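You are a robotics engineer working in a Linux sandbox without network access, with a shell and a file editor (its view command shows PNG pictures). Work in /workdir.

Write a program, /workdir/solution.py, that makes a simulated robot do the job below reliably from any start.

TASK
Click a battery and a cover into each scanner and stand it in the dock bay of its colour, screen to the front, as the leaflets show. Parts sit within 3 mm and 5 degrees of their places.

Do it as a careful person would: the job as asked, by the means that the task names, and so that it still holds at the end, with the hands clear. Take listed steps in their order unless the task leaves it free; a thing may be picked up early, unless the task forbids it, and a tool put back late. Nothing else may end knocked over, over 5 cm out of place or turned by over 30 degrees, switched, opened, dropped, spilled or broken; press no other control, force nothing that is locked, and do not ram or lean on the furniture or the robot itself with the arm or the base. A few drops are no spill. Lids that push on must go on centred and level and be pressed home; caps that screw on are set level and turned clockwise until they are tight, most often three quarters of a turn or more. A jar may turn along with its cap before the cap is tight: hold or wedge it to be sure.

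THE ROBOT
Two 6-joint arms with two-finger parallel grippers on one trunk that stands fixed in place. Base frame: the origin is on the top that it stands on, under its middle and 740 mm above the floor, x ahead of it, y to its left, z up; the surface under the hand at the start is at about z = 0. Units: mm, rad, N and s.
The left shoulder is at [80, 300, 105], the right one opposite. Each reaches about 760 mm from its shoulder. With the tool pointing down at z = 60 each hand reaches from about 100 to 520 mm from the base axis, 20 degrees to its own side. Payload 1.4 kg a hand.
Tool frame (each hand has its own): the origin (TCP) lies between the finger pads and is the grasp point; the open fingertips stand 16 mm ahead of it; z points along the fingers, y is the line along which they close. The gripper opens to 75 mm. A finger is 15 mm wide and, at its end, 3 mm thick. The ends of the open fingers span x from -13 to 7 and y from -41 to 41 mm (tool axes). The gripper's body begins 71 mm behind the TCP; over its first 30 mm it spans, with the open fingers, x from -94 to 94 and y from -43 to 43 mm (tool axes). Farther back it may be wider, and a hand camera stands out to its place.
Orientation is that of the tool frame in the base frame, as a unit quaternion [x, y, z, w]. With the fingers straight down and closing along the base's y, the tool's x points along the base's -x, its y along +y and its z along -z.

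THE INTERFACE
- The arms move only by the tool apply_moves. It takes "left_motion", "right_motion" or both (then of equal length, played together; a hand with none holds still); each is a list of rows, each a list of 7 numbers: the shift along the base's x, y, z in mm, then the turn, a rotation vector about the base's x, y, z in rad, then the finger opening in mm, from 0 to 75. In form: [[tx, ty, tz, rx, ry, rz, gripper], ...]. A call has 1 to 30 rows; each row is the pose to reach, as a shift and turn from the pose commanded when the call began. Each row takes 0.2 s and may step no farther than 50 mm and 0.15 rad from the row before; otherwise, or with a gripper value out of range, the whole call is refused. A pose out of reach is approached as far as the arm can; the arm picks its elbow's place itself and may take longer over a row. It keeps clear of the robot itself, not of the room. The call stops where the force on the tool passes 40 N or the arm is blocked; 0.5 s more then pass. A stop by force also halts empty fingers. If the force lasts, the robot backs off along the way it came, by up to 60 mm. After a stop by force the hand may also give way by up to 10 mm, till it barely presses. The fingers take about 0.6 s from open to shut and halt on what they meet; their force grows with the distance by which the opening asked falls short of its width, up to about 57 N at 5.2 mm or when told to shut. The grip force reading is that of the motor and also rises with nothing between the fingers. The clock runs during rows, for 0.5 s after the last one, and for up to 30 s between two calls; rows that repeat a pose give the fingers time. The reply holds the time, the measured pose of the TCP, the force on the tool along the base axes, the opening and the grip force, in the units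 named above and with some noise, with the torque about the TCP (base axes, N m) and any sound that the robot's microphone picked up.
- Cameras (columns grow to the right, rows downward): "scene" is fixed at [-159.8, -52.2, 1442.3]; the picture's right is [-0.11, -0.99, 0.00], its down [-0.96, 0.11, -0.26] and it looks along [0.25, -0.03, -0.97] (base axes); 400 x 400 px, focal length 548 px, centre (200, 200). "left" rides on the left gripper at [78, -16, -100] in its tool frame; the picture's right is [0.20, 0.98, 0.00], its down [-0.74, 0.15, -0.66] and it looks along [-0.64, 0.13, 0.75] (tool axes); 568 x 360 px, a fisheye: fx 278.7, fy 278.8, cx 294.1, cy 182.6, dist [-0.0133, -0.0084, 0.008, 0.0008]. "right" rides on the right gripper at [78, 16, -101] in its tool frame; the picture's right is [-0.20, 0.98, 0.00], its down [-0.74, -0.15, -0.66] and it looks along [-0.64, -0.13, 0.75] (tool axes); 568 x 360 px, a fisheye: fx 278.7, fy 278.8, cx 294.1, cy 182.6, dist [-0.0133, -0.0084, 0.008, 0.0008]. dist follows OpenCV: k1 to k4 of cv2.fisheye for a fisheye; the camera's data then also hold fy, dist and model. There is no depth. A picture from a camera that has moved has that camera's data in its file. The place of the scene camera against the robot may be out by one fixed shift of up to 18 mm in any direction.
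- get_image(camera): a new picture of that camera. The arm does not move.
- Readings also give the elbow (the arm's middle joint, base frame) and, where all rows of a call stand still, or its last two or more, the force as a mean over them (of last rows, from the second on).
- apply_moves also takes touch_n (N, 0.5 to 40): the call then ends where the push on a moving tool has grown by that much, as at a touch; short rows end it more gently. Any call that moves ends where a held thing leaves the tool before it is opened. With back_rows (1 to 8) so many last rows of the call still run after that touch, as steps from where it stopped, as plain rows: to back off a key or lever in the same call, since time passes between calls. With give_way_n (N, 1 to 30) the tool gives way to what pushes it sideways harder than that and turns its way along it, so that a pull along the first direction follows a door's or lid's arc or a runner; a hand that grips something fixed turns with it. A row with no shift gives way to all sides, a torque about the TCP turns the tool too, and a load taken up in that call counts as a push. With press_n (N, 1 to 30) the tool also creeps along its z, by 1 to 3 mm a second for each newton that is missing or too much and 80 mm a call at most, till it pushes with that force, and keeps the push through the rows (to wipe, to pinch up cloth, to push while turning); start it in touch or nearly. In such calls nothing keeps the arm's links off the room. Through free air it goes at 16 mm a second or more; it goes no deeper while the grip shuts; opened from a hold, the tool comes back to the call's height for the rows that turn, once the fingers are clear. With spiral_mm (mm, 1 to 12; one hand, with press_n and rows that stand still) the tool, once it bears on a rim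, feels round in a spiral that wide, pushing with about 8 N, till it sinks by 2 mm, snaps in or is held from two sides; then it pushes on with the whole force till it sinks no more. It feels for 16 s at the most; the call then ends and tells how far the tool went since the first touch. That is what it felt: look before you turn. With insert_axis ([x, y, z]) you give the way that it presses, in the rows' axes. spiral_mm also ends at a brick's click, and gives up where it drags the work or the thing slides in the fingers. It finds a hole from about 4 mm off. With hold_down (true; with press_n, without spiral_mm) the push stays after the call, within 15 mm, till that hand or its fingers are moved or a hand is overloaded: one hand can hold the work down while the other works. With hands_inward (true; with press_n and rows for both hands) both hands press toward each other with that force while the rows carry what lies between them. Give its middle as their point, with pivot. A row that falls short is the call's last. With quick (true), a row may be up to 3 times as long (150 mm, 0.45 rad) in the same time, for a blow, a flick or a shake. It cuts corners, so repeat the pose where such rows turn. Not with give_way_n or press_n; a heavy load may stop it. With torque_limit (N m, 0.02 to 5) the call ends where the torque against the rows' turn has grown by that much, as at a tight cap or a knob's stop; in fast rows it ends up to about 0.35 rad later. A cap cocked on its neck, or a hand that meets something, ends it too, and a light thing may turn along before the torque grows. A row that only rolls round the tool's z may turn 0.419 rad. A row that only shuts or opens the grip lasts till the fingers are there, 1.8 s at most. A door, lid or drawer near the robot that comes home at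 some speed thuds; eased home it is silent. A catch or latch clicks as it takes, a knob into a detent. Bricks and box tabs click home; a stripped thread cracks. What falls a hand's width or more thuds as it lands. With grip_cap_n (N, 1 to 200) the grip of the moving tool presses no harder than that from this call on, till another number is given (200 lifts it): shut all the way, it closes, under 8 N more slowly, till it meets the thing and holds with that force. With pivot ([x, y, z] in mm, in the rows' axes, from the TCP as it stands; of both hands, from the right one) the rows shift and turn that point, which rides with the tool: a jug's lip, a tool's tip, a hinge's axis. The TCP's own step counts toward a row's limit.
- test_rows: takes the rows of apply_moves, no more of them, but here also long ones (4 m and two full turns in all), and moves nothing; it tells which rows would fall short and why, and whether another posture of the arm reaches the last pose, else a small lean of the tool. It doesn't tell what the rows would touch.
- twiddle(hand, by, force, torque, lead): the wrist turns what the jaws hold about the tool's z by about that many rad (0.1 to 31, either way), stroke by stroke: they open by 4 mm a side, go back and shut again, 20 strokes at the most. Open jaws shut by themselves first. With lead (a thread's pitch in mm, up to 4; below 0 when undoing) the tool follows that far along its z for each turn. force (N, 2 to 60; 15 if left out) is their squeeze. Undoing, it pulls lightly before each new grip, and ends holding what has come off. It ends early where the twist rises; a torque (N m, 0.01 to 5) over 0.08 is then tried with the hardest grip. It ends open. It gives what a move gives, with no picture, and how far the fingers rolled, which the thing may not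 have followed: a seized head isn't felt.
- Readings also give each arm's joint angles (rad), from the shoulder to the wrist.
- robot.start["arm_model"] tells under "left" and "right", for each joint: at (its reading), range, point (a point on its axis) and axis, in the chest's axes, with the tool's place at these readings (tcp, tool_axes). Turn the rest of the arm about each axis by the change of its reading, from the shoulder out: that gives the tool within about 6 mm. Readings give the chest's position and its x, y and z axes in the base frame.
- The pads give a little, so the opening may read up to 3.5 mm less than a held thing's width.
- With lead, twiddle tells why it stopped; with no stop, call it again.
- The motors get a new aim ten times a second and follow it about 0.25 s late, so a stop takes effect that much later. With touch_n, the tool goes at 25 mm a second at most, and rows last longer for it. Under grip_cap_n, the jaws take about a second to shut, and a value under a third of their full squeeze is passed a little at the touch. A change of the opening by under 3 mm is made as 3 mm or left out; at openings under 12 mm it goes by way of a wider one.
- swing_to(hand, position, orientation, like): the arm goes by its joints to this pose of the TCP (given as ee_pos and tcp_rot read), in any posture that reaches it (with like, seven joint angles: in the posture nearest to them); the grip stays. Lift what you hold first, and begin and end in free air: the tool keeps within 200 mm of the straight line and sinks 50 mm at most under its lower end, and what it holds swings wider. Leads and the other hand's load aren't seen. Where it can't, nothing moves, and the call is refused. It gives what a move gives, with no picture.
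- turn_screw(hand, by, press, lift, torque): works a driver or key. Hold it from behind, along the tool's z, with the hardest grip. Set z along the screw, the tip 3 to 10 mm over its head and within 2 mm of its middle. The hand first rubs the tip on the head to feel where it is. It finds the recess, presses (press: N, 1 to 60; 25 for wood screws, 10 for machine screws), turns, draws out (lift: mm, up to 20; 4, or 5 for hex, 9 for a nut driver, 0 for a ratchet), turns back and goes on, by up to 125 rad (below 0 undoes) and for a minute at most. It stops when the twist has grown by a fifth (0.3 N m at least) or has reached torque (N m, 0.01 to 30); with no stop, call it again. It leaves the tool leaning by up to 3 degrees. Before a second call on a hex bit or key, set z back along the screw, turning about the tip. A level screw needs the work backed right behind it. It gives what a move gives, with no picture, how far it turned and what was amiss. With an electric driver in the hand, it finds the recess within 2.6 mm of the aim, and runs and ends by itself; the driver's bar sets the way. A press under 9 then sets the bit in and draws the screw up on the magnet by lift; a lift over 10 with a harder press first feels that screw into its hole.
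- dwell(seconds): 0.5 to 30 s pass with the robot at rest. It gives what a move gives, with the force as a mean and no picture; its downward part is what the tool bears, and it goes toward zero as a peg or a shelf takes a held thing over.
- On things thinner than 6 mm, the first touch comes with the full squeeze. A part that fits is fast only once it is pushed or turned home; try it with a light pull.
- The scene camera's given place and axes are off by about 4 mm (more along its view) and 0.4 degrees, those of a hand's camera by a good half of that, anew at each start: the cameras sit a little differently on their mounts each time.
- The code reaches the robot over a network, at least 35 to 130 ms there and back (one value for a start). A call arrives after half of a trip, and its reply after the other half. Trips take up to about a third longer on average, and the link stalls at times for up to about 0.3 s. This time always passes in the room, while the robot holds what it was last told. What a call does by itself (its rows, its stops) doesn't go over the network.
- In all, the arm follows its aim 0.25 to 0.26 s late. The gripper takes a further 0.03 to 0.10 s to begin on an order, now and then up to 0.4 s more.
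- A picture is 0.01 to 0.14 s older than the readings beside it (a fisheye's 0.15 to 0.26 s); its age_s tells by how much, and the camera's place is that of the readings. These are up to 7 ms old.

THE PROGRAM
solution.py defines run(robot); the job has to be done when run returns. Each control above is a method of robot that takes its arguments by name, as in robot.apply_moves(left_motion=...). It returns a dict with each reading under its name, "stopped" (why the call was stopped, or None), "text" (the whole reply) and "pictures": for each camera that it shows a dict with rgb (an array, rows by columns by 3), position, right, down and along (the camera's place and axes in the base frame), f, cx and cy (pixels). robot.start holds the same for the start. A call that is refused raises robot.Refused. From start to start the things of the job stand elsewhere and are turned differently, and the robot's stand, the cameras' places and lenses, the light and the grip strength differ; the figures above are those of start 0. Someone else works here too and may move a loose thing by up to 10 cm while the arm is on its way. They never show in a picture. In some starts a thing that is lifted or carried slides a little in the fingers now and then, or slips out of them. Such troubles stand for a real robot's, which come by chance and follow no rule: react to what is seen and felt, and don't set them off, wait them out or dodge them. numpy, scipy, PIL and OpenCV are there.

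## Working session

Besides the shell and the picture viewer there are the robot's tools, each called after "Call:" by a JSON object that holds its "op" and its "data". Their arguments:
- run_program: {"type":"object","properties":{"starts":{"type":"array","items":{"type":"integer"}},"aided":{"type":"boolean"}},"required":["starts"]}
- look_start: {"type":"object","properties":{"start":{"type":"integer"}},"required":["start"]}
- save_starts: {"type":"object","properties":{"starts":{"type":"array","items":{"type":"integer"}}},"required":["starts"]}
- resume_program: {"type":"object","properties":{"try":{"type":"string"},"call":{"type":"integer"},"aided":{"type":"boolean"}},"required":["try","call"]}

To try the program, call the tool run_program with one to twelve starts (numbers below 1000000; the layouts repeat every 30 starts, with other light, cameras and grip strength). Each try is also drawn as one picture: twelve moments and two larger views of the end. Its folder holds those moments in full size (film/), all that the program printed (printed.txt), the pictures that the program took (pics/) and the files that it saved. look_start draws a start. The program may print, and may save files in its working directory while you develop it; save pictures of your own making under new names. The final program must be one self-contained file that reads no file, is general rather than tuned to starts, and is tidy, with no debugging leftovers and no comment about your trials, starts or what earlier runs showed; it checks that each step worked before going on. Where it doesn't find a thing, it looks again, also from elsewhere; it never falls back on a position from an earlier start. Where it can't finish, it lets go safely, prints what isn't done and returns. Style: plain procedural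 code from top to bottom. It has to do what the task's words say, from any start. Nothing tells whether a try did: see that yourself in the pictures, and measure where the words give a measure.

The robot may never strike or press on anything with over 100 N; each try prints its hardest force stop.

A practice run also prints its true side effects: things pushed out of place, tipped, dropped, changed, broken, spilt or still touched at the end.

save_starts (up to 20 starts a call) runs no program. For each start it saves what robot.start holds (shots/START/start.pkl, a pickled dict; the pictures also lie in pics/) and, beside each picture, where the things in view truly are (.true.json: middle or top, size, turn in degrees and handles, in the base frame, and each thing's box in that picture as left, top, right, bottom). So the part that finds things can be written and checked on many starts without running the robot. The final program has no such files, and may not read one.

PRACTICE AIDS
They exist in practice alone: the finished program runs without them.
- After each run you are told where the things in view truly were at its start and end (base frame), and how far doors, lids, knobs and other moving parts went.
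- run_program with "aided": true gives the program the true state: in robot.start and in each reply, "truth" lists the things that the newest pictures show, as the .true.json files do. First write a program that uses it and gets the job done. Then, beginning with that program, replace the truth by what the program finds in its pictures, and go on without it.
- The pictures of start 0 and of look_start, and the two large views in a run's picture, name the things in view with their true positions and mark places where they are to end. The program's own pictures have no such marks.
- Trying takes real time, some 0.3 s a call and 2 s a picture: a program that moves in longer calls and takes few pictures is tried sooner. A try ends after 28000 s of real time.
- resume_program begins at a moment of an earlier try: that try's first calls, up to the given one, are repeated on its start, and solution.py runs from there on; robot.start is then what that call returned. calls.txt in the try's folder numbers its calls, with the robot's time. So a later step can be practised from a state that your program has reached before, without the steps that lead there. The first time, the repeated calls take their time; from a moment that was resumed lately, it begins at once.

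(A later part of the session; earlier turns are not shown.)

```bash
cd /workdir && wc -l src/*.py dev_*.py && cat src/10_head.py
```

```text
  104 src/10_head.py
  397 src/20_arm.py
  229 src/30_cam.py
  278 src/40_look.py
  106 src/50_plan.py
  143 src/60_act.py
   71 dev_log.py
   15 dev_survey.py
   33 dev_x5.py
 1376 total
"""Clicks a battery and a cover into each scanner and stands it in the dock bay of its colour.

The hand cameras find every part by fitting its outline to the picture. The same fits correct the arms' joint
readings. Each scanner is brought to where both hands reach, gets its battery and its cover there, is passed from one
hand to the other so that it is held from the screen side, and is lowered into its bay.

Units are mm, rad and N. A pose is a 4 x 4 matrix. A part's own frame stands in the middle of its underside as it lies
on the table, with x across it, y toward its head and z up.
"""
from functools import lru_cache

import cv2
import numpy as np
from scipy.spatial import ConvexHull
from scipy.spatial.transform import Rotation

HANDS = ("left", "right")
SIDE = {"left": 1, "right": -1}
OTHER = {"left": "right", "right": "left"}
COLOURS = ("red", "yellow", "green", "blue")

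SIZE = {"scanner": (56, 150, 28), "battery": (36, 56, 18), "cover": (52, 72, 13.5)}
SEAT = {"battery": 10.0, "cover": 18.0}
TIP_HEIGHT = {"scanner": 4.0, "battery": 10.5, "cover": 3.0}
RIM_TOP = 19.0
BAY_PITCH, BAY_TOP, BAY_FLOOR = 87.0, 39.5, 12.0

PAINT = {"table": (170, 160, 135), "red": (150, 50, 48), "yellow": (165, 135, 35), "green": (50, 120, 70),
         "blue": (55, 90, 165), "black": (58, 58, 62), "grey": (165, 165, 168), "shade": (130, 130, 130),
         "print": (105, 105, 108), "finger": (60, 60, 65), "hand": (60, 60, 65)}

JOINTS = [0, 1, 3, 4, 5, 6]
PLAY = np.array([0.006, 0.014, 0.014, 0.012, 0.011, 0.011])
LASH = np.full(6, 0.002)
STIFFNESS = np.array([80, 80, 80, 10, 10, 10]) * 1000.0
SENSE = np.array([0.0012, 0.0012, 0.0015, 0.002, 0.0025, 0.008])
MISREAD = np.radians([0.7, 0.7, 0.9, 2.2, 2.2, 3.0])
SLOP = np.radians([0.18, 0.15, 0.2, 0.25, 0.25, 0.2])
SLOTS = 40

arms = {}
things = []
world = {}


class Trouble(Exception):
    """A step did not work out."""


# ---------------------------------------------------------------- poses

def turn(vector):
    return Rotation.from_rotvec(vector).as_matrix()


def frame(rotation, place):
    rotation, place = np.asarray(rotation, float), np.asarray(place, float)
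    pose = np.zeros(np.broadcast_shapes(rotation.shape[:-2], place.shape[:-1]) + (4, 4))
    pose[..., :3, :3], pose[..., :3, 3], pose[..., 3, 3] = rotation, place, 1
    return pose


def shift(x=0.0, y=0.0, z=0.0):
    return frame(np.eye(3), [x, y, z])


def flat(x, y, yaw):
    return frame(turn([0, 0, yaw]), [x, y, 0])


def yaw_of(pose):
    return np.arctan2(pose[1, 0], pose[0, 0])


def twist(six):
    return frame(turn(six[3:]), six[:3])


def untwist(pose):
    return np.r_[pose[:3, 3], Rotation.from_matrix(pose[:3, :3]).as_rotvec()]


def inverse(pose):
    return np.linalg.inv(pose)


def apply(pose, points):
    return np.asarray(points, float) @ np.swapaxes(pose[..., :3, :3], -1, -2) + pose[..., None, :3, 3]


def pointing(place, yaw=0.0, tilt=0.0):
    """Tool pose that points down, tilted toward where its camera looks and then turned about the vertical."""
    return frame(turn([0, 0, yaw]) @ turn([0, -tilt, 0]) @ np.diag([-1.0, 1, -1]), place)


def distance(first, second):
    """How far two poses differ, in mm at the ends of a small part."""
    return np.linalg.norm(untwist(inverse(first) @ second) * [1, 1, 1, 30, 30, 30])


def apart(first, second):
    return np.linalg.norm(first[:2, 3] - second[:2, 3])
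```

```bash
cd /workdir && cat src/20_arm.py
```

```text
# ---------------------------------------------------------------- arms

def set_up_arm(hand, start):
    model = start["arm_model"][hand]
    chest = frame(np.transpose(start["chest axes"]), start["chest position"])
    axis = np.array(model["axis"])[JOINTS] @ chest[:3, :3].T
    tool = frame(Rotation.from_matrix(np.transpose(model["tool_axes"])).as_matrix(), model["tcp"])
    arm = arms[hand] = {
        "at": np.array(model["at"])[JOINTS], "range": np.array(model["range"])[JOINTS],
        "point": apply(chest, np.array(model["point"])[JOINTS]), "axis": axis / np.linalg.norm(axis, axis=1)[:, None],
        "tool": chest @ tool, "first": 15 * HANDS.index(hand), "bias": np.zeros(15), "play": np.zeros(6), "lag": np.zeros(6),
        "opening": 75.0, "gap": start[hand + "_finger_gap"], "held": None}
    arm["square"] = arm["at"] * [0, 1, 1, 1, 0, 0] + [0, 0, 0, 0, np.pi / 2, 0]
    arm["q"] = read_joints(hand, read_pose(hand, start))
    arm["stated mount"] = arm["mount"] = inverse(read_pose(hand, start)) @ camera_pose(start["pictures"][hand])
    arm["mount spread"] = np.diag(np.square([2, 2, 2, 0.003, 0.003, 0.003]))
    causes = np.diag(np.r_[MISREAD, SLOP, 2.5, 2.5, 2.5])
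    causes[12:, :6] = -jacobian(hand, arm["q"])[:3] * MISREAD
    world["spread"][arm["first"]:, arm["first"]:][:15, :15] = causes @ causes.T
    tools, points, axes = chain(hand, arm["square"])
    arm["plane"] = tools[0], points[0], axes[0]


def read_pose(hand, reply):
    return frame(Rotation.from_quat(reply[hand + "_tcp_rot"]).as_matrix(), reply[hand + "_ee_pos"])


def standing(hand):
    """How far the whole arm stands from where its readings put it."""
    return shift(*arms[hand]["bias"][12:])


def read_joints(hand, pose):
    return joints_for(hand, standing(hand) @ pose, exact=True)


def chain(hand, q):
    """Tool poses, points on the joints and joint axes for rows of joint angles."""
    arm, q = arms[hand], np.atleast_2d(q)
    pose, points, axes = np.tile(standing(hand), (len(q), 1, 1)), [], []
    for j, (point, axis) in enumerate(zip(arm["point"], arm["axis"])):
        points.append(pose[:, :3, :3] @ point + pose[:, :3, 3])
        axes.append(pose[:, :3, :3] @ axis)
        rotation = turn(np.outer(q[:, j] - arm["at"][j], axis))
        pose = pose @ frame(rotation, point - rotation @ point)
    return pose @ arm["tool"], np.stack(points, 1), np.stack(axes, 1)


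def jacobian(hand, q, place=None):
    """How a point that rides on the tool shifts, and how it turns, with each joint."""
    tools, points, axes = chain(hand, q)
    place = tools[0, :3, 3] if place is None else place
    return np.vstack([np.cross(axes[0], place - points[0]).T, axes[0].T])


def joints_for(hand, poses, exact=False):
    """Joint angles, elbow up, for one tool pose or many; nan where the arm is too short."""
    arm = arms[hand]
    tool, point, axis = arm["plane"] if "plane" in arm else [part[0] for part in chain(hand, arm["square"])]
    wrist = point[4] + axis[4] * ((point[5] - point[4]) @ axis[4])
    motion = inverse(standing(hand)) @ np.reshape(poses, (-1, 4, 4)) @ inverse(tool)
    reach = apply(motion, [wrist])[:, 0] - point[0]
    bearing = np.arctan2(reach[:, 1], reach[:, 0])
    lean = Rotation.from_matrix(tool[:3, :3] @ np.diag([-1.0, 1, -1]))
    rest = Rotation.from_rotvec(np.outer(-bearing, [0, 0, 1])) * Rotation.from_matrix(motion[:, :3, :3])
    pitch, sway, roll = (lean.inv() * rest * lean).as_euler("YXZ").T
    shoulder, elbow, knuckle, wrist = [complex(*(p - point[0])[::2]) for p in (point[1], point[2], point[3], wrist)]
    aim = np.hypot(reach[:, 0], reach[:, 1]) + 1j * reach[:, 2] - (wrist - knuckle) * np.exp(-1j * pitch) - shoulder
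    upper, lower = elbow - shoulder, knuckle - elbow
    cosine = (abs(upper) ** 2 + abs(aim) ** 2 - abs(lower) ** 2) / (2 * abs(upper) * abs(aim))
    raised = abs(upper) * np.exp(1j * (np.angle(aim) + np.arccos(np.clip(cosine, -1, 1))))
    first, second = np.angle(upper / raised), np.angle(lower / (aim - raised))
    q = arm["square"] + np.c_[bearing * np.sign(axis[0, 2]), first, second - first, pitch - second,
                              sway * np.sign(axis[4, 0]), roll * np.sign(axis[5, 2])]
    q[np.abs(cosine) > 1] = np.nan
    if np.ndim(poses) > 2:
        return q
    if exact and not np.isnan(q).any():
        now = chain(hand, q)[0][0]
        miss = np.r_[poses[:3, 3] - now[:3, 3], untwist(poses @ inverse(now))[3:]]
        q += np.linalg.lstsq(jacobian(hand, q), miss, rcond=1e-6)[0]
    return q[0]


def offset(hand):
    """What has to be added to the joint readings to give the true angles."""
    return arms[hand]["bias"][:6] + arms[hand]["bias"][6:12] - arms[hand]["lag"]


def true_joints(hand):
    return arms[hand]["q"] + offset(hand)


def tool_pose(hand):
    return chain(hand, true_joints(hand))[0][0]


def joint_room(hand, q):
    """How far true joint angles stay from the nearest stop."""
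    low, high = arms[hand]["range"].T + offset(hand)
    return np.nan_to_num(np.minimum(q - low, high - q).min(-1), nan=-1.0)


# ---------------------------------------------------------------- clearance

def hand_balls(hand, opening):
    """Balls (x, y, z, radius) in the tool frame that fill the hand. The first eight are the fingers' ends."""
    ends = [(5, 1.5, 14, 2), (-5, 1.5, 14, 2), (4, 2.5, 4, 3), (-14, 2, 4, 3)]
    finger = [(3, 3.5, -9, 4), (-10, 3, -6, 4), (-23, 2, -8, 4), (0, 6, -26, 7), (-36, 3, -26, 7), (-4, 11, -48, 12),
              (-30, 8, -48, 11), (-58, 6, -48, 10), (-88, 11, -62, 13), (-4, 11, -64, 13), (-46, 11, -64, 13)]
    balls = [(x, s * (opening / 2 + y), z, r) for part in (ends, finger) for s in (-1, 1) for x, y, z, r in part]
    balls += [(x, y, -80, 15) for x in (-15, -78) for y in (-32, 0, 32)]
    balls += [(80, -16 * SIDE[hand], -100, 15), (52, -12 * SIDE[hand], -106, 9), (20, -8 * SIDE[hand], -110, 9)]
    return np.array(balls + [(-45, 0, z, 33) for z in (-100, -135, -170, -205)], float)


def arm_balls(hand, q, opening):
    """Centres (rows of q, balls, 3) and radii of the balls that fill the hand and then the forearm."""
    tools, points, _ = chain(hand, q)
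    balls = hand_balls(hand, opening)
    links = [points[:, 4]] + [points[:, 2] + (points[:, 3] - points[:, 2]) * t for t in np.linspace(1, 0, 6)]
    centres = np.concatenate([apply(tools, balls[:, :3]), np.stack(links, 1)], 1)
    return centres, np.r_[balls[:, 3], [38] * 7], tools, points


def load_balls(kind):
    """Balls that fill a part, in its own frame."""
    width, length, height = SIZE[kind]
    r = height / 2 if kind != "scanner" else 9
    balls = [(x, y, r, r) for x in np.linspace(r - width / 2, width / 2 - r, 3)
             for y in np.linspace(r - length / 2, length / 2 - r, int(length / 16) + 1)]
    if kind == "scanner":
        balls += [(x, y, 22, 10) for x in (-17, 17) for y in (-27, 0, 27, 62)]
    return np.array(balls, float)


def blocks(skip=()):
    """Pose of the middle and half size of a box round everything that stands on the table."""
    found = []
    for thing in things:
        if thing["kind"] == "dock":
            parts = [((0, 1, 6), (200, 35, 6)), ((0, 0, 20), (168, 17, 20))]
        else:
            width, length, height = SIZE[thing["kind"]]
            height = 32 if thing.get("cover") else height
            parts = [((0, 0, height / 2), (width / 2, length / 2, height / 2))]
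        if not thing["hand"] and not any(thing is other for other in skip):
            found += [(thing["pose"] @ shift(*middle), np.array(half)) for middle, half in parts]
    return found


def block_distance(points, pose, half):
    out = np.abs(apply(inverse(pose), points)) - half
    return np.linalg.norm(np.maximum(out, 0), axis=-1) + np.minimum(out.max(-1), 0)


def line_distance(points, first, last):
    first, last = np.asarray(first, float)[..., None, :], np.asarray(last, float)[..., None, :]
    along = np.clip(((points - first) * (last - first)).sum(-1) / ((last - first) ** 2).sum(-1), 0, 1)
    return np.linalg.norm(points - first - along[..., None] * (last - first), axis=-1)


def leaflet_distance(points):
    """Distance from the leaflets, which lean back behind the dock."""
    dock = find("dock")
    foot = dock["pose"][0, 3] + 25 if dock else 440
    return np.maximum((foot + 0.36 * points[..., 2] - points[..., 0]) * 0.94, points[..., 2] - 275)


def wall_y():
    """How far left the arms may go: the bench stands against a wall."""
    dock = find("dock")
    return max(dock["pose"][1, 3] + 570, 415) if dock else 415


def clearance(hand, q, opening, load=None, skip=(), partner=True):
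    """Least room round the arm, and round a load (kind, pose in the tool frame), for rows of true joint angles."""
    centres, radii, tools, points = arm_balls(hand, q, opening)
    above = np.where(np.arange(len(radii)) < 8, 99, centres[..., 2] - radii).min(1)
    own = len(radii) - 7
    base = arms[hand]["point"][0] * [1, 1, 0]
    body = np.minimum(line_distance(centres[:, :own], base, base + [0, 0, 70]) - 58,
                      line_distance(centres[:, :own], points[:, 1], points[:, 2]) - 33)
    room = np.minimum(above, (body - radii[:own]).min(1))
    if load:
        balls = load_balls(load[0])
        carried = apply(tools @ load[1], balls[:, :3])
        room = np.minimum(room, (line_distance(carried, base, base + [0, 0, 110]) - 45 - balls[:, 3]).min(1))
        centres, radii = np.concatenate([centres, carried], 1), np.r_[radii, balls[:, 3]]
    gaps = [line_distance(centres, [0, 0, -40], [0, 0, 15]) - 56, line_distance(centres, [0, 0, 0], [0, 0, 700]) - 26,
            leaflet_distance(centres), wall_y() - centres[..., 1]]
    gaps += [block_distance(centres, pose, half) for pose, half in blocks(skip)]
    if partner:
        others, sizes, _, joints = arm_balls(OTHER[hand], true_joints(OTHER[hand]), arms[OTHER[hand]]["gap"])
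        gaps.append((np.linalg.norm(centres[:, :, None] - others[0], axis=-1) - sizes).min(-1))
        gaps.append(line_distance(centres, joints[0, 1], joints[0, 2]) - 45)
    return np.minimum(room, (np.min(gaps, 0) - radii).min(1))


def load_of(hand):
    held = arms[hand]["held"]
    return held and (held["kind"], held["grip"])


# ---------------------------------------------------------------- motion

def note_joints(hand, q, commanded=0.0, plan=None):
    """Takes in a new reading. Tracks how far each joint's aim leads its motor, and its link lags behind that."""
    arm = arms[hand]
    if np.isnan(q).any():
        return
    moved, run = q - arm["q"], np.zeros(6)
    track = q if plan is None else plan + np.linspace(0, 1, len(plan) + 1)[1:, None] * (q - plan[-1])
    for step in np.diff(np.vstack([arm["q"], track]), axis=0):
        arm["lag"], run = np.clip(arm["lag"] + step, -LASH, LASH), np.clip(run + step / 0.02, -1, 1)
    arm["q"], arm["play"] = q, arm["play"] + commanded - moved
    if plan is not None:
        arm["play"] += run ** 2 * np.clip(np.sign(run) * PLAY - arm["play"], -PLAY, PLAY)
    keep = np.exp(-np.linalg.norm(moved) / 0.4 - np.minimum(np.abs(moved), 0.005) * 20)
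    rows = arm["first"] + 6 + np.arange(6)
    arm["bias"][6:12] *= keep
    world["spread"][rows] *= keep[:, None]
    world["spread"][:, rows] *= keep
    world["spread"][rows, rows] += (1 - keep ** 2) * SLOP ** 2
    if arm["held"]:
        arm["held"]["pose"] = tool_pose(hand) @ arm["held"]["grip"]


def rows_for(hand, aims):
    """Rows of apply_moves that take the joints' aims through these values."""
    arm = arms[hand]
    tools = chain(hand, np.vstack([arm["q"] + arm["play"], aims]))[0]
    turns = Rotation.from_matrix(tools[:, :3, :3] @ tools[0, :3, :3].T).as_rotvec()
    for last, spin in zip(turns, turns[1:]):
        if np.linalg.norm(spin - last) > np.pi:
            spin *= 1 - 2 * np.pi / np.linalg.norm(spin)
    return np.c_[tools[:, :3, 3] - tools[0, :3, 3], turns, np.full(len(turns), arm["opening"])][1:].tolist()


def command(hand, aims, plan=None, **options):
    """One call of apply_moves. plan holds where the motors are expected on the way, if they move freely."""
    arm = arms[hand]
    before = arm["q"] + arm["play"]
    reply = world["robot"].apply_moves(**{hand + "_motion": rows_for(hand, aims)}, **options)
    note_joints(hand, read_joints(hand, read_pose(hand, reply)), aims[-1] - before, None if reply["stopped"] else plan)
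    arm["gap"], arm["force"] = reply[hand + "_finger_gap"], np.array(reply[hand + "_contact_force"])
    if reply["stopped"]:
        arm["play"] = np.zeros(6)
    if "snap" in reply["text"] or "click" in reply["text"]:
        world["clicks"] += 1
    return reply


def relax(hand):
    """Takes back any push."""
    arm = arms[hand]
    spare = arm["play"] - np.clip(arm["play"], -PLAY, PLAY)
    if (np.abs(spare) > PLAY).any():
        steps = np.linspace(0, 1, int(np.abs(spare).max() / 0.025) + 2)[1:, None]
        command(hand, arm["q"] + arm["play"] - steps * spare)


def follow(hand, path, speed=40.0, rest=2, free=True, **options):
    """Runs along rows of true joint angles, at this many mm a row. Each aim leads its joint by friction and backlash."""
    arm = arms[hand]
    relax(hand)
    path = np.vstack([true_joints(hand), path])
    tools = chain(hand, path)[0]
    turned = Rotation.from_matrix(tools[1:, :3, :3] @ np.swapaxes(tools[:-1, :3, :3], 1, 2)).magnitude()
    length = np.maximum(np.linalg.norm(np.diff(tools[:, :3, 3], axis=0), axis=1) / speed, turned / min(0.1, speed / 250))
    length = np.r_[0, np.cumsum(length + 1e-6)]
    steps = np.linspace(0, length[-1], int(np.ceil(length[-1])) + 1)
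    path = np.transpose([np.interp(steps, length, column) for column in path.T]) - offset(hand)
    reply, lead, lag, motors, aims = None, arm["play"], arm["lag"], [], []
    for last, q in zip(path, path[1:]):
        share, way = np.clip(np.abs(q - last) / 0.002, 0, 1), np.sign(q - last)
        lead, lag = lead + share * (way * PLAY - lead), lag + share * (way * LASH - lag)
        motors.append(q + lag - arm["lag"])
        aims.append(motors[-1] + lead)
    for some in np.array_split(np.arange(len(aims)), len(aims) // 26 + 1):
        some = np.r_[some, [-1] * rest] if some[-1] == len(aims) - 1 else some
        reply = command(hand, np.array(aims)[some], np.array(motors)[some] if free else None, **options)
        if reply["stopped"]:
            break
    return reply


def straight(hand, first, last, step=12.0):
    """True joint angles along the straight line between two tool poses, without the first."""
    spin = untwist(last @ inverse(first))[3:]
    count = int(max(np.linalg.norm(last[:3, 3] - first[:3, 3]) / step, np.linalg.norm(spin) / 0.1)) + 1
    t = np.linspace(0, 1, count + 1)[1:, None]
    q = joints_for(hand, frame(turn(t * spin) @ first[:3, :3], first[:3, 3] + t * (last[:3, 3] - first[:3, 3])))
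    q[-1] = joints_for(hand, last, exact=True)
    return q


def checked(reply):
    if reply["stopped"]:
        raise Trouble("the move was stopped: " + reply["stopped"])
    return reply


def slide(hand, goal, speed=12.0, **options):
    """Goes straight to a tool pose nearby."""
    path = straight(hand, tool_pose(hand), goal, step=5.0)
    if joint_room(hand, path).min() < -0.02:
        raise Trouble("a pose is out of reach")
    return follow(hand, path, speed, **options)


def nudge(hand, goal, within):
    """Works the joints against their friction till the readings put the tool within some mm of a pose nearby."""
    arm, boost = arms[hand], np.zeros(6)
    for _ in range(6):
        if distance(tool_pose(hand), goal) < within:
            return
        before = arm["q"]
        step = joints_for(hand, goal, exact=True) - true_joints(hand)
        wanted = np.abs(step) > within * SENSE
        lead = np.sign(step) * (np.maximum(np.sign(step) * arm["play"], 0.6 * PLAY) + boost + LASH) - arm["lag"]
        checked(command(hand, [before + np.where(wanted, step + lead, arm["play"])] * 2))
        boost = 0.12 * PLAY * (wanted & (np.abs(arm["q"] - before) < 0.2 * np.abs(step)))


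def push(hand, goal, force):
    """Adds a downward force at the fingertips, and steers them toward a tool pose meanwhile."""
    arm, q = arms[hand], true_joints(hand)
    tips = apply(tool_pose(hand), [[0, 0, 14]])[0]
    step = -jacobian(hand, q, tips)[2] * force / STIFFNESS
    step += 0.7 * (joints_for(hand, shift(z=tool_pose(hand)[2, 3] - goal[2, 3]) @ goal, exact=True) - q)
    return command(hand, arm["q"] + arm["play"] + np.outer([0.25, 0.5, 0.75, 1, 1], np.nan_to_num(step)))


def swing(first, last):
    count = int(np.abs(last - first).max() / 0.035) + 1
    return first + np.linspace(0, 1, count + 1)[1:, None] * (last - first)


def ways(hand, goal):
    """Paths to a tool pose, the plainest first: up, across by the joints, and down."""
    here, q = tool_pose(hand), true_joints(hand)
    middle = np.array([0, 0.1, 1.25, 1.1, np.pi / 2, 0])
    for height in (0, 70, 100, 140, 190):
        ends = [shift(z=max(0, height - pose[2, 3])) @ pose for pose in (here, goal)]
        up, down = straight(hand, here, ends[0]), straight(hand, goal, ends[1])[::-1]
        up, down = np.vstack([q, up]), np.vstack([down, joints_for(hand, goal, exact=True)])
        up = up[np.minimum.accumulate(joint_room(hand, up)) > min(0.03, joint_room(hand, q) - 0.001)]
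        down = down[np.minimum.accumulate(joint_room(hand, down[::-1]))[::-1] > 0.01]
        if not len(up) or not len(down):
            continue
        yield np.vstack([up, swing(up[-1], down[0]), down])
        across = straight(hand, chain(hand, up[-1])[0][0], chain(hand, down[0])[0][0])
        if joint_room(hand, across).min() > 0.02 and np.abs(np.diff(np.vstack([up[-1], across]), axis=0)).max() < 0.3:
            yield np.vstack([up, across, down])
        for share in (0.5, 0.0, 1.0) if height > 100 else ():
            between = up[-1] + share * (down[0] - up[-1])
            via = np.r_[between[0], middle[1:5], between[5]]
            yield np.vstack([up, swing(up[-1], via), swing(via, down[0]), down])


def plan_way(hand, goal, skip=()):
    """The first path that keeps clear of everything and that the robot accepts, or None."""
    for path in ways(hand, goal):
        room = clearance(hand, path, max(arms[hand]["gap"], arms[hand]["opening"]), load_of(hand), skip)
        places = chain(hand, path)[0][:, :3, 3]
        from_start, from_goal = [np.linalg.norm(places - end, axis=1) for end in (places[0], places[-1])]
        need = np.minimum(14, np.minimum(room[0] - 1.5 + 0.1 * from_start, room[-1] - 1.5 + 0.1 * from_goal))
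        if (room >= need).all() and (places[:, 2] > min(places[0, 2], places[-1, 2], 60) - 3).all():
            if accepted(hand, path):
                return path
    return None


def accepted(hand, path):
    aims = path[np.linspace(0, len(path) - 1, min(len(path), 24)).round().astype(int)] - offset(hand)
    reply = world["robot"].test_rows(**{hand + "_motion": rows_for(hand, aims)})
    return not any("fall short" in key for key in reply)


def travel(hand, goal, skip=()):
    path = plan_way(hand, goal, skip)
    if path is None:
        raise Trouble("no clear way for the %s hand" % hand)
    checked(follow(hand, path, 26.0 if arms[hand]["held"] else 38.0))


def set_fingers(hand, opening):
    arm = arms[hand]
    arm["opening"] = float(opening)
    return command(hand, [arm["q"] + arm["play"]] * 4)


def find(kind, colour=None):
    return next((thing for thing in things if thing["kind"] == kind and thing["colour"] == colour), None)
```

```bash
cd /workdir && cat src/30_cam.py
```

```text
# ---------------------------------------------------------------- shapes

def solid(points, stuff, radius=0.0):
    """A convex piece of one colour whose edges are rounded by a radius."""
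    points = np.array(points, float)
    hull = ConvexHull(points)
    normals = hull.equations[:, :3]
    edges = np.array([(corners[k - 1], corners[k - 2], face, other)
                      for face, (corners, near) in enumerate(zip(hull.simplices, hull.neighbors))
                      for k, other in enumerate(near) if other > face and normals[face] @ normals[other] < 0.9999])
    planes = np.unique(normals.round(5) + 0.0, axis=0)
    if radius:
        bevels = normals[edges[:, 2]] + normals[edges[:, 3]]
        planes = np.vstack([planes, bevels / np.linalg.norm(bevels, axis=1)[:, None]])
    return {"ends": points[edges[:, :2]], "faces": normals[edges[:, 2:]], "planes": planes,
            "levels": (points @ planes.T).max(0) + radius, "stuff": stuff, "radius": radius}


def prism(corners, low, high, stuff):
    return solid([(x, y, z) for z in (low, high) for x, y in corners], stuff)


def box(xs, ys, zs, stuff, radius=0.0):
    inset = np.array([radius, -radius])
    return solid([(x, y, z) for x in xs + inset for y in ys + inset for z in zs + inset], stuff, radius)


@lru_cache(None)
def shape(kind, colour=None, covered=False):
    if kind == "scanner":
        back = ((-26.05, 26.05), (-36, 36), (18, 31.5)) if covered else ((-22.6, 22.6), (-32.6, 32.6), (18, 18.9))
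        return [box((-27.85, 27.85), (-74.8, 74.8), (0, 18), colour, 2.9), box(*back, "black"),
                box((-25, 25), (45.9, 74.6), (12, 28), colour, 4.5)]
    if kind == "battery":
        corners = [(-17.6, -27.7), (17.6, -27.7), (17.6, 15.6), (5.3, 27.7), (-17.6, 27.7)]
        return [prism(corners, 17.7, 17.9, "grey"), prism(corners, 0, 17.7, "shade"),
                prism([(-7.65, 6.14), (4.65, 6.14), (-1.5, 13.16)], 17.9, 18, "black"),
                box((-11.1, 7.8), (-21.7, -16), (17.9, 18), "print")]
    if kind == "cover":
        return [box((-26.05, 26.05), (-36, 36), (0, 13.3), "black")]
    bays = [box((bay_x(name) - 36.5, bay_x(name) + 36.5), (-15.9, 15.9), (11.4, BAY_TOP), name) for name in COLOURS]
    return bays + [box((-179.3, 179.3), (-31.9, 34.6), (0, 11.4), "black")]


def shape_of(thing):
    return shape(thing["kind"], thing["colour"], bool(thing.get("cover")))


def bay_x(colour):
    return (COLOURS.index(colour) - 1.5) * BAY_PITCH


@lru_cache(64)
def hand_shape(gap, stuff):
    """The fingers as the camera sees them, for a fit ("finger") or with all that hides the view ("hand")."""
    tip = [(x, y, 17.05) for x in (6.1, -7.2) for y in (0, 2)]
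    knee = [(6.1, 0, -11.1), (6.1, 7, -11.1), (-28.5, 0, -11.1), (-28.5, 2, -11.1)]
    root = [(6.1, 24, -52), (6.1, 0, -52), (-48.8, 0, -40), (-48.8, 2, -40)]
    pieces, body = [tip + knee, knee + root], []
    if stuff == "hand":
        pieces.append(root + [(x, y, z) for x, z in ((6.1, -64), (-100, -56)) for y in (0, 24)])
        body = [box((-94, 8), (-66, 66), (-230, -62), stuff), box((8, 60), (-30, 30), (-125, -95), stuff)]
    return [solid([(x, s * (y + gap / 2 + 0.57), z) for x, y, z in piece], stuff)
            for s in (-1, 1) for piece in pieces] + body


def entry(piece, eye, directions):
    """How far rays run till they enter a convex piece."""
    gap = piece["levels"] + (1.5 if piece["stuff"] == "hand" else 0) - piece["planes"] @ eye
    rate = directions @ piece["planes"].T
    run = gap / np.where(np.abs(rate) < 1e-9, 1e-9, rate)
    enters, leaves = np.where(rate < 0, run, -np.inf).max(1), np.where(rate >= 0, run, np.inf).min(1)
    return np.where((enters < leaves) & (leaves > 0), enters, np.inf)


# ---------------------------------------------------------------- cameras

def camera_pose(picture):
    axes = np.transpose([picture["right"], picture["down"], picture["along"]])
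    return frame(Rotation.from_matrix(axes).as_matrix(), picture["position"])


def eye_pose(hand):
    return tool_pose(hand) @ arms[hand]["mount"]


def project(lens, points):
    """Pixels of points in the camera's frame."""
    aside = np.hypot(points[..., 0], points[..., 1]) + 1e-9
    angle = np.arctan2(aside, points[..., 2])
    scale = angle * np.polyval(np.r_[lens["dist"][::-1], 1], angle ** 2) / aside
    return np.stack([lens["cx"] + lens["f"] * scale * points[..., 0], lens["cy"] + lens["fy"] * scale * points[..., 1]], -1)


def in_picture(lens, points, border=4):
    pixels = project(lens, points)
    inside = (pixels > border) & (pixels < np.array(lens["rgb"].shape[1::-1]) - 1 - border)
    return inside.all(-1) & (points[..., 2] > 0.55 * np.linalg.norm(points, axis=-1))


def tones(rgb):
    """Brightness, redness and blueness, all logarithmic."""
    level = np.log(np.asarray(rgb, np.float32) + np.float32(12))
    return np.stack([level.mean(-1), 2 * (level[..., 0] - level[..., 1]), 2 * (level[..., 2] - level[..., 1])], -1)


def sample(image, pixels):
    return cv2.remap(image, pixels.astype(np.float32), None, cv2.INTER_LINEAR, borderMode=cv2.BORDER_REPLICATE)


def take_picture(hand):
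    picture = world["robot"].get_image(camera=hand)["pictures"][hand]
    note_joints(hand, read_joints(hand, camera_pose(picture) @ inverse(arms[hand]["stated mount"])))
    world["looks"] += 1
    soft = cv2.GaussianBlur(picture["rgb"].astype(np.float32), (0, 0), 0.6)
    return dict(picture, hand=hand, soft=soft, tones=tones(soft))


# ---------------------------------------------------------------- fitting outlines

def outline(picture, pieces, pose, others):
    """Points on the visible outline of a shape at a pose in the camera's frame, with the step in tone across each.

    others holds the poses and shapes of what may stand in front of it or behind it.
    """
    eye, rows = inverse(pose)[:3, 3], []
    for number, piece in enumerate(pieces):
        facing = np.einsum("efi,ei->ef", piece["faces"], piece["ends"][:, 0] - eye)
        for edge in np.flatnonzero(facing[:, 0] * facing[:, 1] < 0):
            first, last = piece["ends"][edge]
            length = np.linalg.norm(last - first)
            count = int(length / 2.5)
            along = (0.8 + (np.arange(count) + 0.5) / max(count, 1) * (length - 1.6)) / length
            out = np.cross(last - first, first - eye)
            out *= np.sign(out @ piece["faces"][edge].sum(0)) / np.linalg.norm(out)
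            rows.append(np.c_[first + along[:, None] * (last - first) + piece["radius"] * out,
                              np.tile(np.r_[out, number], (count, 1))])
    rows = np.vstack(rows)
    points, out, owner = rows[:, :3], rows[:, 3:6] @ pose[:3, :3].T, rows[:, 6].astype(int)
    seen = apply(pose, points)
    depth = np.linalg.norm(seen, axis=1)
    rays, pixels = seen / depth[:, None], project(picture, seen)
    tangent = project(picture, seen + 0.2 * np.cross(out, rays)) - pixels
    normal = tangent[:, ::-1] * [1, -1] / np.linalg.norm(tangent, axis=1)[:, None]
    normal *= np.sign(((project(picture, seen + 0.2 * out) - pixels) * normal).sum(1))[:, None]
    hits, stuff = [], []
    for place, parts in [(pose, pieces)] + others:
        hits += [entry(piece, inverse(place)[:3, 3], rays @ place[:3, :3]) for piece in parts]
        stuff += [piece["stuff"] for piece in parts]
    hits, stuff = np.transpose(hits + [depth + 1e4]), np.array(stuff + ["table"])
    hits[np.arange(len(hits)), owner] = np.inf
    behind, own = hits.argmin(1), hits[:, :len(pieces)]
    exposed = (own.min(1) > depth - 0.7) & ((behind >= len(pieces)) | (stuff[behind] != stuff[owner]))
    tone = tones([PAINT[name] for name in stuff])
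    step = tone[behind] - tone[owner]
    good = exposed & in_picture(picture, seen) & (hits.min(1) > depth - 0.7) & (stuff[behind] != "hand")
    good &= np.linalg.norm(step, axis=1) > 0.1
    return {"points": points[good], "pixels": pixels[good], "normal": normal[good], "step": step[good],
            "owner": owner[good], "share": good.sum() / exposed.sum()}


def match(picture, edges, reach):
    """For each point of an outline, how far out the picture's edge lies, and how clear it is (0 to 1)."""
    offsets = np.arange(-reach - 3, reach + 3.01, 0.5)
    normal = edges["normal"][:, None]
    across = edges["pixels"][:, None] + offsets[:, None] * normal
    tone, colour = [np.mean([sample(picture[layer], across + aside * normal[..., ::-1] * [1, -1])
                             for aside in (-1.2, 0, 1.2)], 0) for layer in ("tones", "soft")]
    size = np.linalg.norm(edges["step"], axis=1)[:, None]
    profile = np.einsum("nsc,nc->ns", tone, edges["step"] / size)
    rise, offsets = profile[:, 8:-4] - profile[:, 4:-8], offsets[6:-6]
    best = (np.minimum(rise, 0.5 * size + 0.1 * rise) * np.exp(-0.5 * (offsets / reach) ** 2)).argmax(1)
    index = np.arange(len(best))
    near = colour[index[:, None], best[:, None] + np.arange(13)]
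    profile = np.einsum("nsc,nc->ns", near, near[:, 9:11].mean(1) - near[:, 2:4].mean(1))
    slope = np.maximum(profile[:, 3:-1] - profile[:, 1:-3], 0)
    slope = np.maximum(slope - 0.4 * slope.max(1)[:, None], 0) + 1e-9
    clear = np.clip(rise[index, best] / (0.04 + 0.12 * size[:, 0]) - 0.5, 0, 1)
    return offsets[best] + slope @ np.arange(-2, 2.1, 0.5) / slope.sum(1), clear


def fit(picture, pieces, expected, spread, others, guess=None, reaches=(10, 6, 3, 2)):
    """Fits a shape's pose in the camera's frame, given where it is expected and the covariance of that."""
    pose, prior = expected if guess is None else guess, np.linalg.inv(spread)
    for reach in reaches:
        edges = outline(picture, pieces, pose, others)
        if len(edges["points"]) < 10:
            return {"pose": pose, "quality": 0.0, "share": 0.0, "information": np.zeros((6, 6))}
        points, normal = edges["points"], edges["normal"]
        offsets, clear = match(picture, edges, reach)
        goal = edges["pixels"] + offsets[:, None] * normal
        for scale in (0.8, 0.4, 0.25, 0.2):
            seen = apply(pose, points)
            pixels = project(picture, seen)
            rates = ((project(picture, seen + 0.01 * pose[:3, :3].T[:, None]) - pixels) * normal).sum(-1).T / 0.01
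            rates = np.c_[rates, np.cross(points, rates)]
            miss = ((goal - pixels) * normal).sum(1)
            weight = clear / (1 + (miss / (scale * reach)) ** 2) ** 2 / (0.5 * reach) ** 2
            information = rates.T @ (rates * weight[:, None])
            pull = rates.T @ (weight * miss) + prior @ untwist(inverse(pose) @ expected)
            pose = pose @ twist(np.linalg.solve(information + prior, pull))
    votes = np.minimum(1, 20 / np.bincount(edges["owner"])[edges["owner"]])
    return {"pose": pose, "quality": np.average(clear * (np.abs(miss) < 1), weights=votes), "share": edges["share"],
            "information": information}


def surroundings(picture, thing=None, own_hand=True):
    """Poses in the camera's frame, and shapes, of the hands and of the things near one thing."""
    hand = picture["hand"]
    to_eye = inverse(eye_pose(hand))
    found = [(to_eye @ tool_pose(name), hand_shape(round(arms[name]["gap"], 1), "hand")[:7 if name == hand else 8])
             for name in HANDS if name != hand or own_hand]
    for other in things:
        span = 330 if thing is None or "dock" in (thing["kind"], other["kind"]) else 200
        if other is not thing and apart(other["pose"], thing["pose"] if thing else tool_pose(hand)) < span:
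            found.append((to_eye @ other["pose"], shape_of(other)))
    return found


def fit_mount(picture):
    """Learns from the fingers' outline how the camera sits on the hand."""
    arm = arms[picture["hand"]]
    found = fit(picture, hand_shape(round(arm["gap"], 1), "finger"), inverse(arm["mount"]), arm["mount spread"],
                surroundings(picture, own_hand=False))
    if found["quality"] > 0.6:
        arm["mount"] = inverse(found["pose"])
        arm["mount spread"] = np.linalg.inv(np.linalg.inv(arm["mount spread"]) + 0.3 * found["information"])
```

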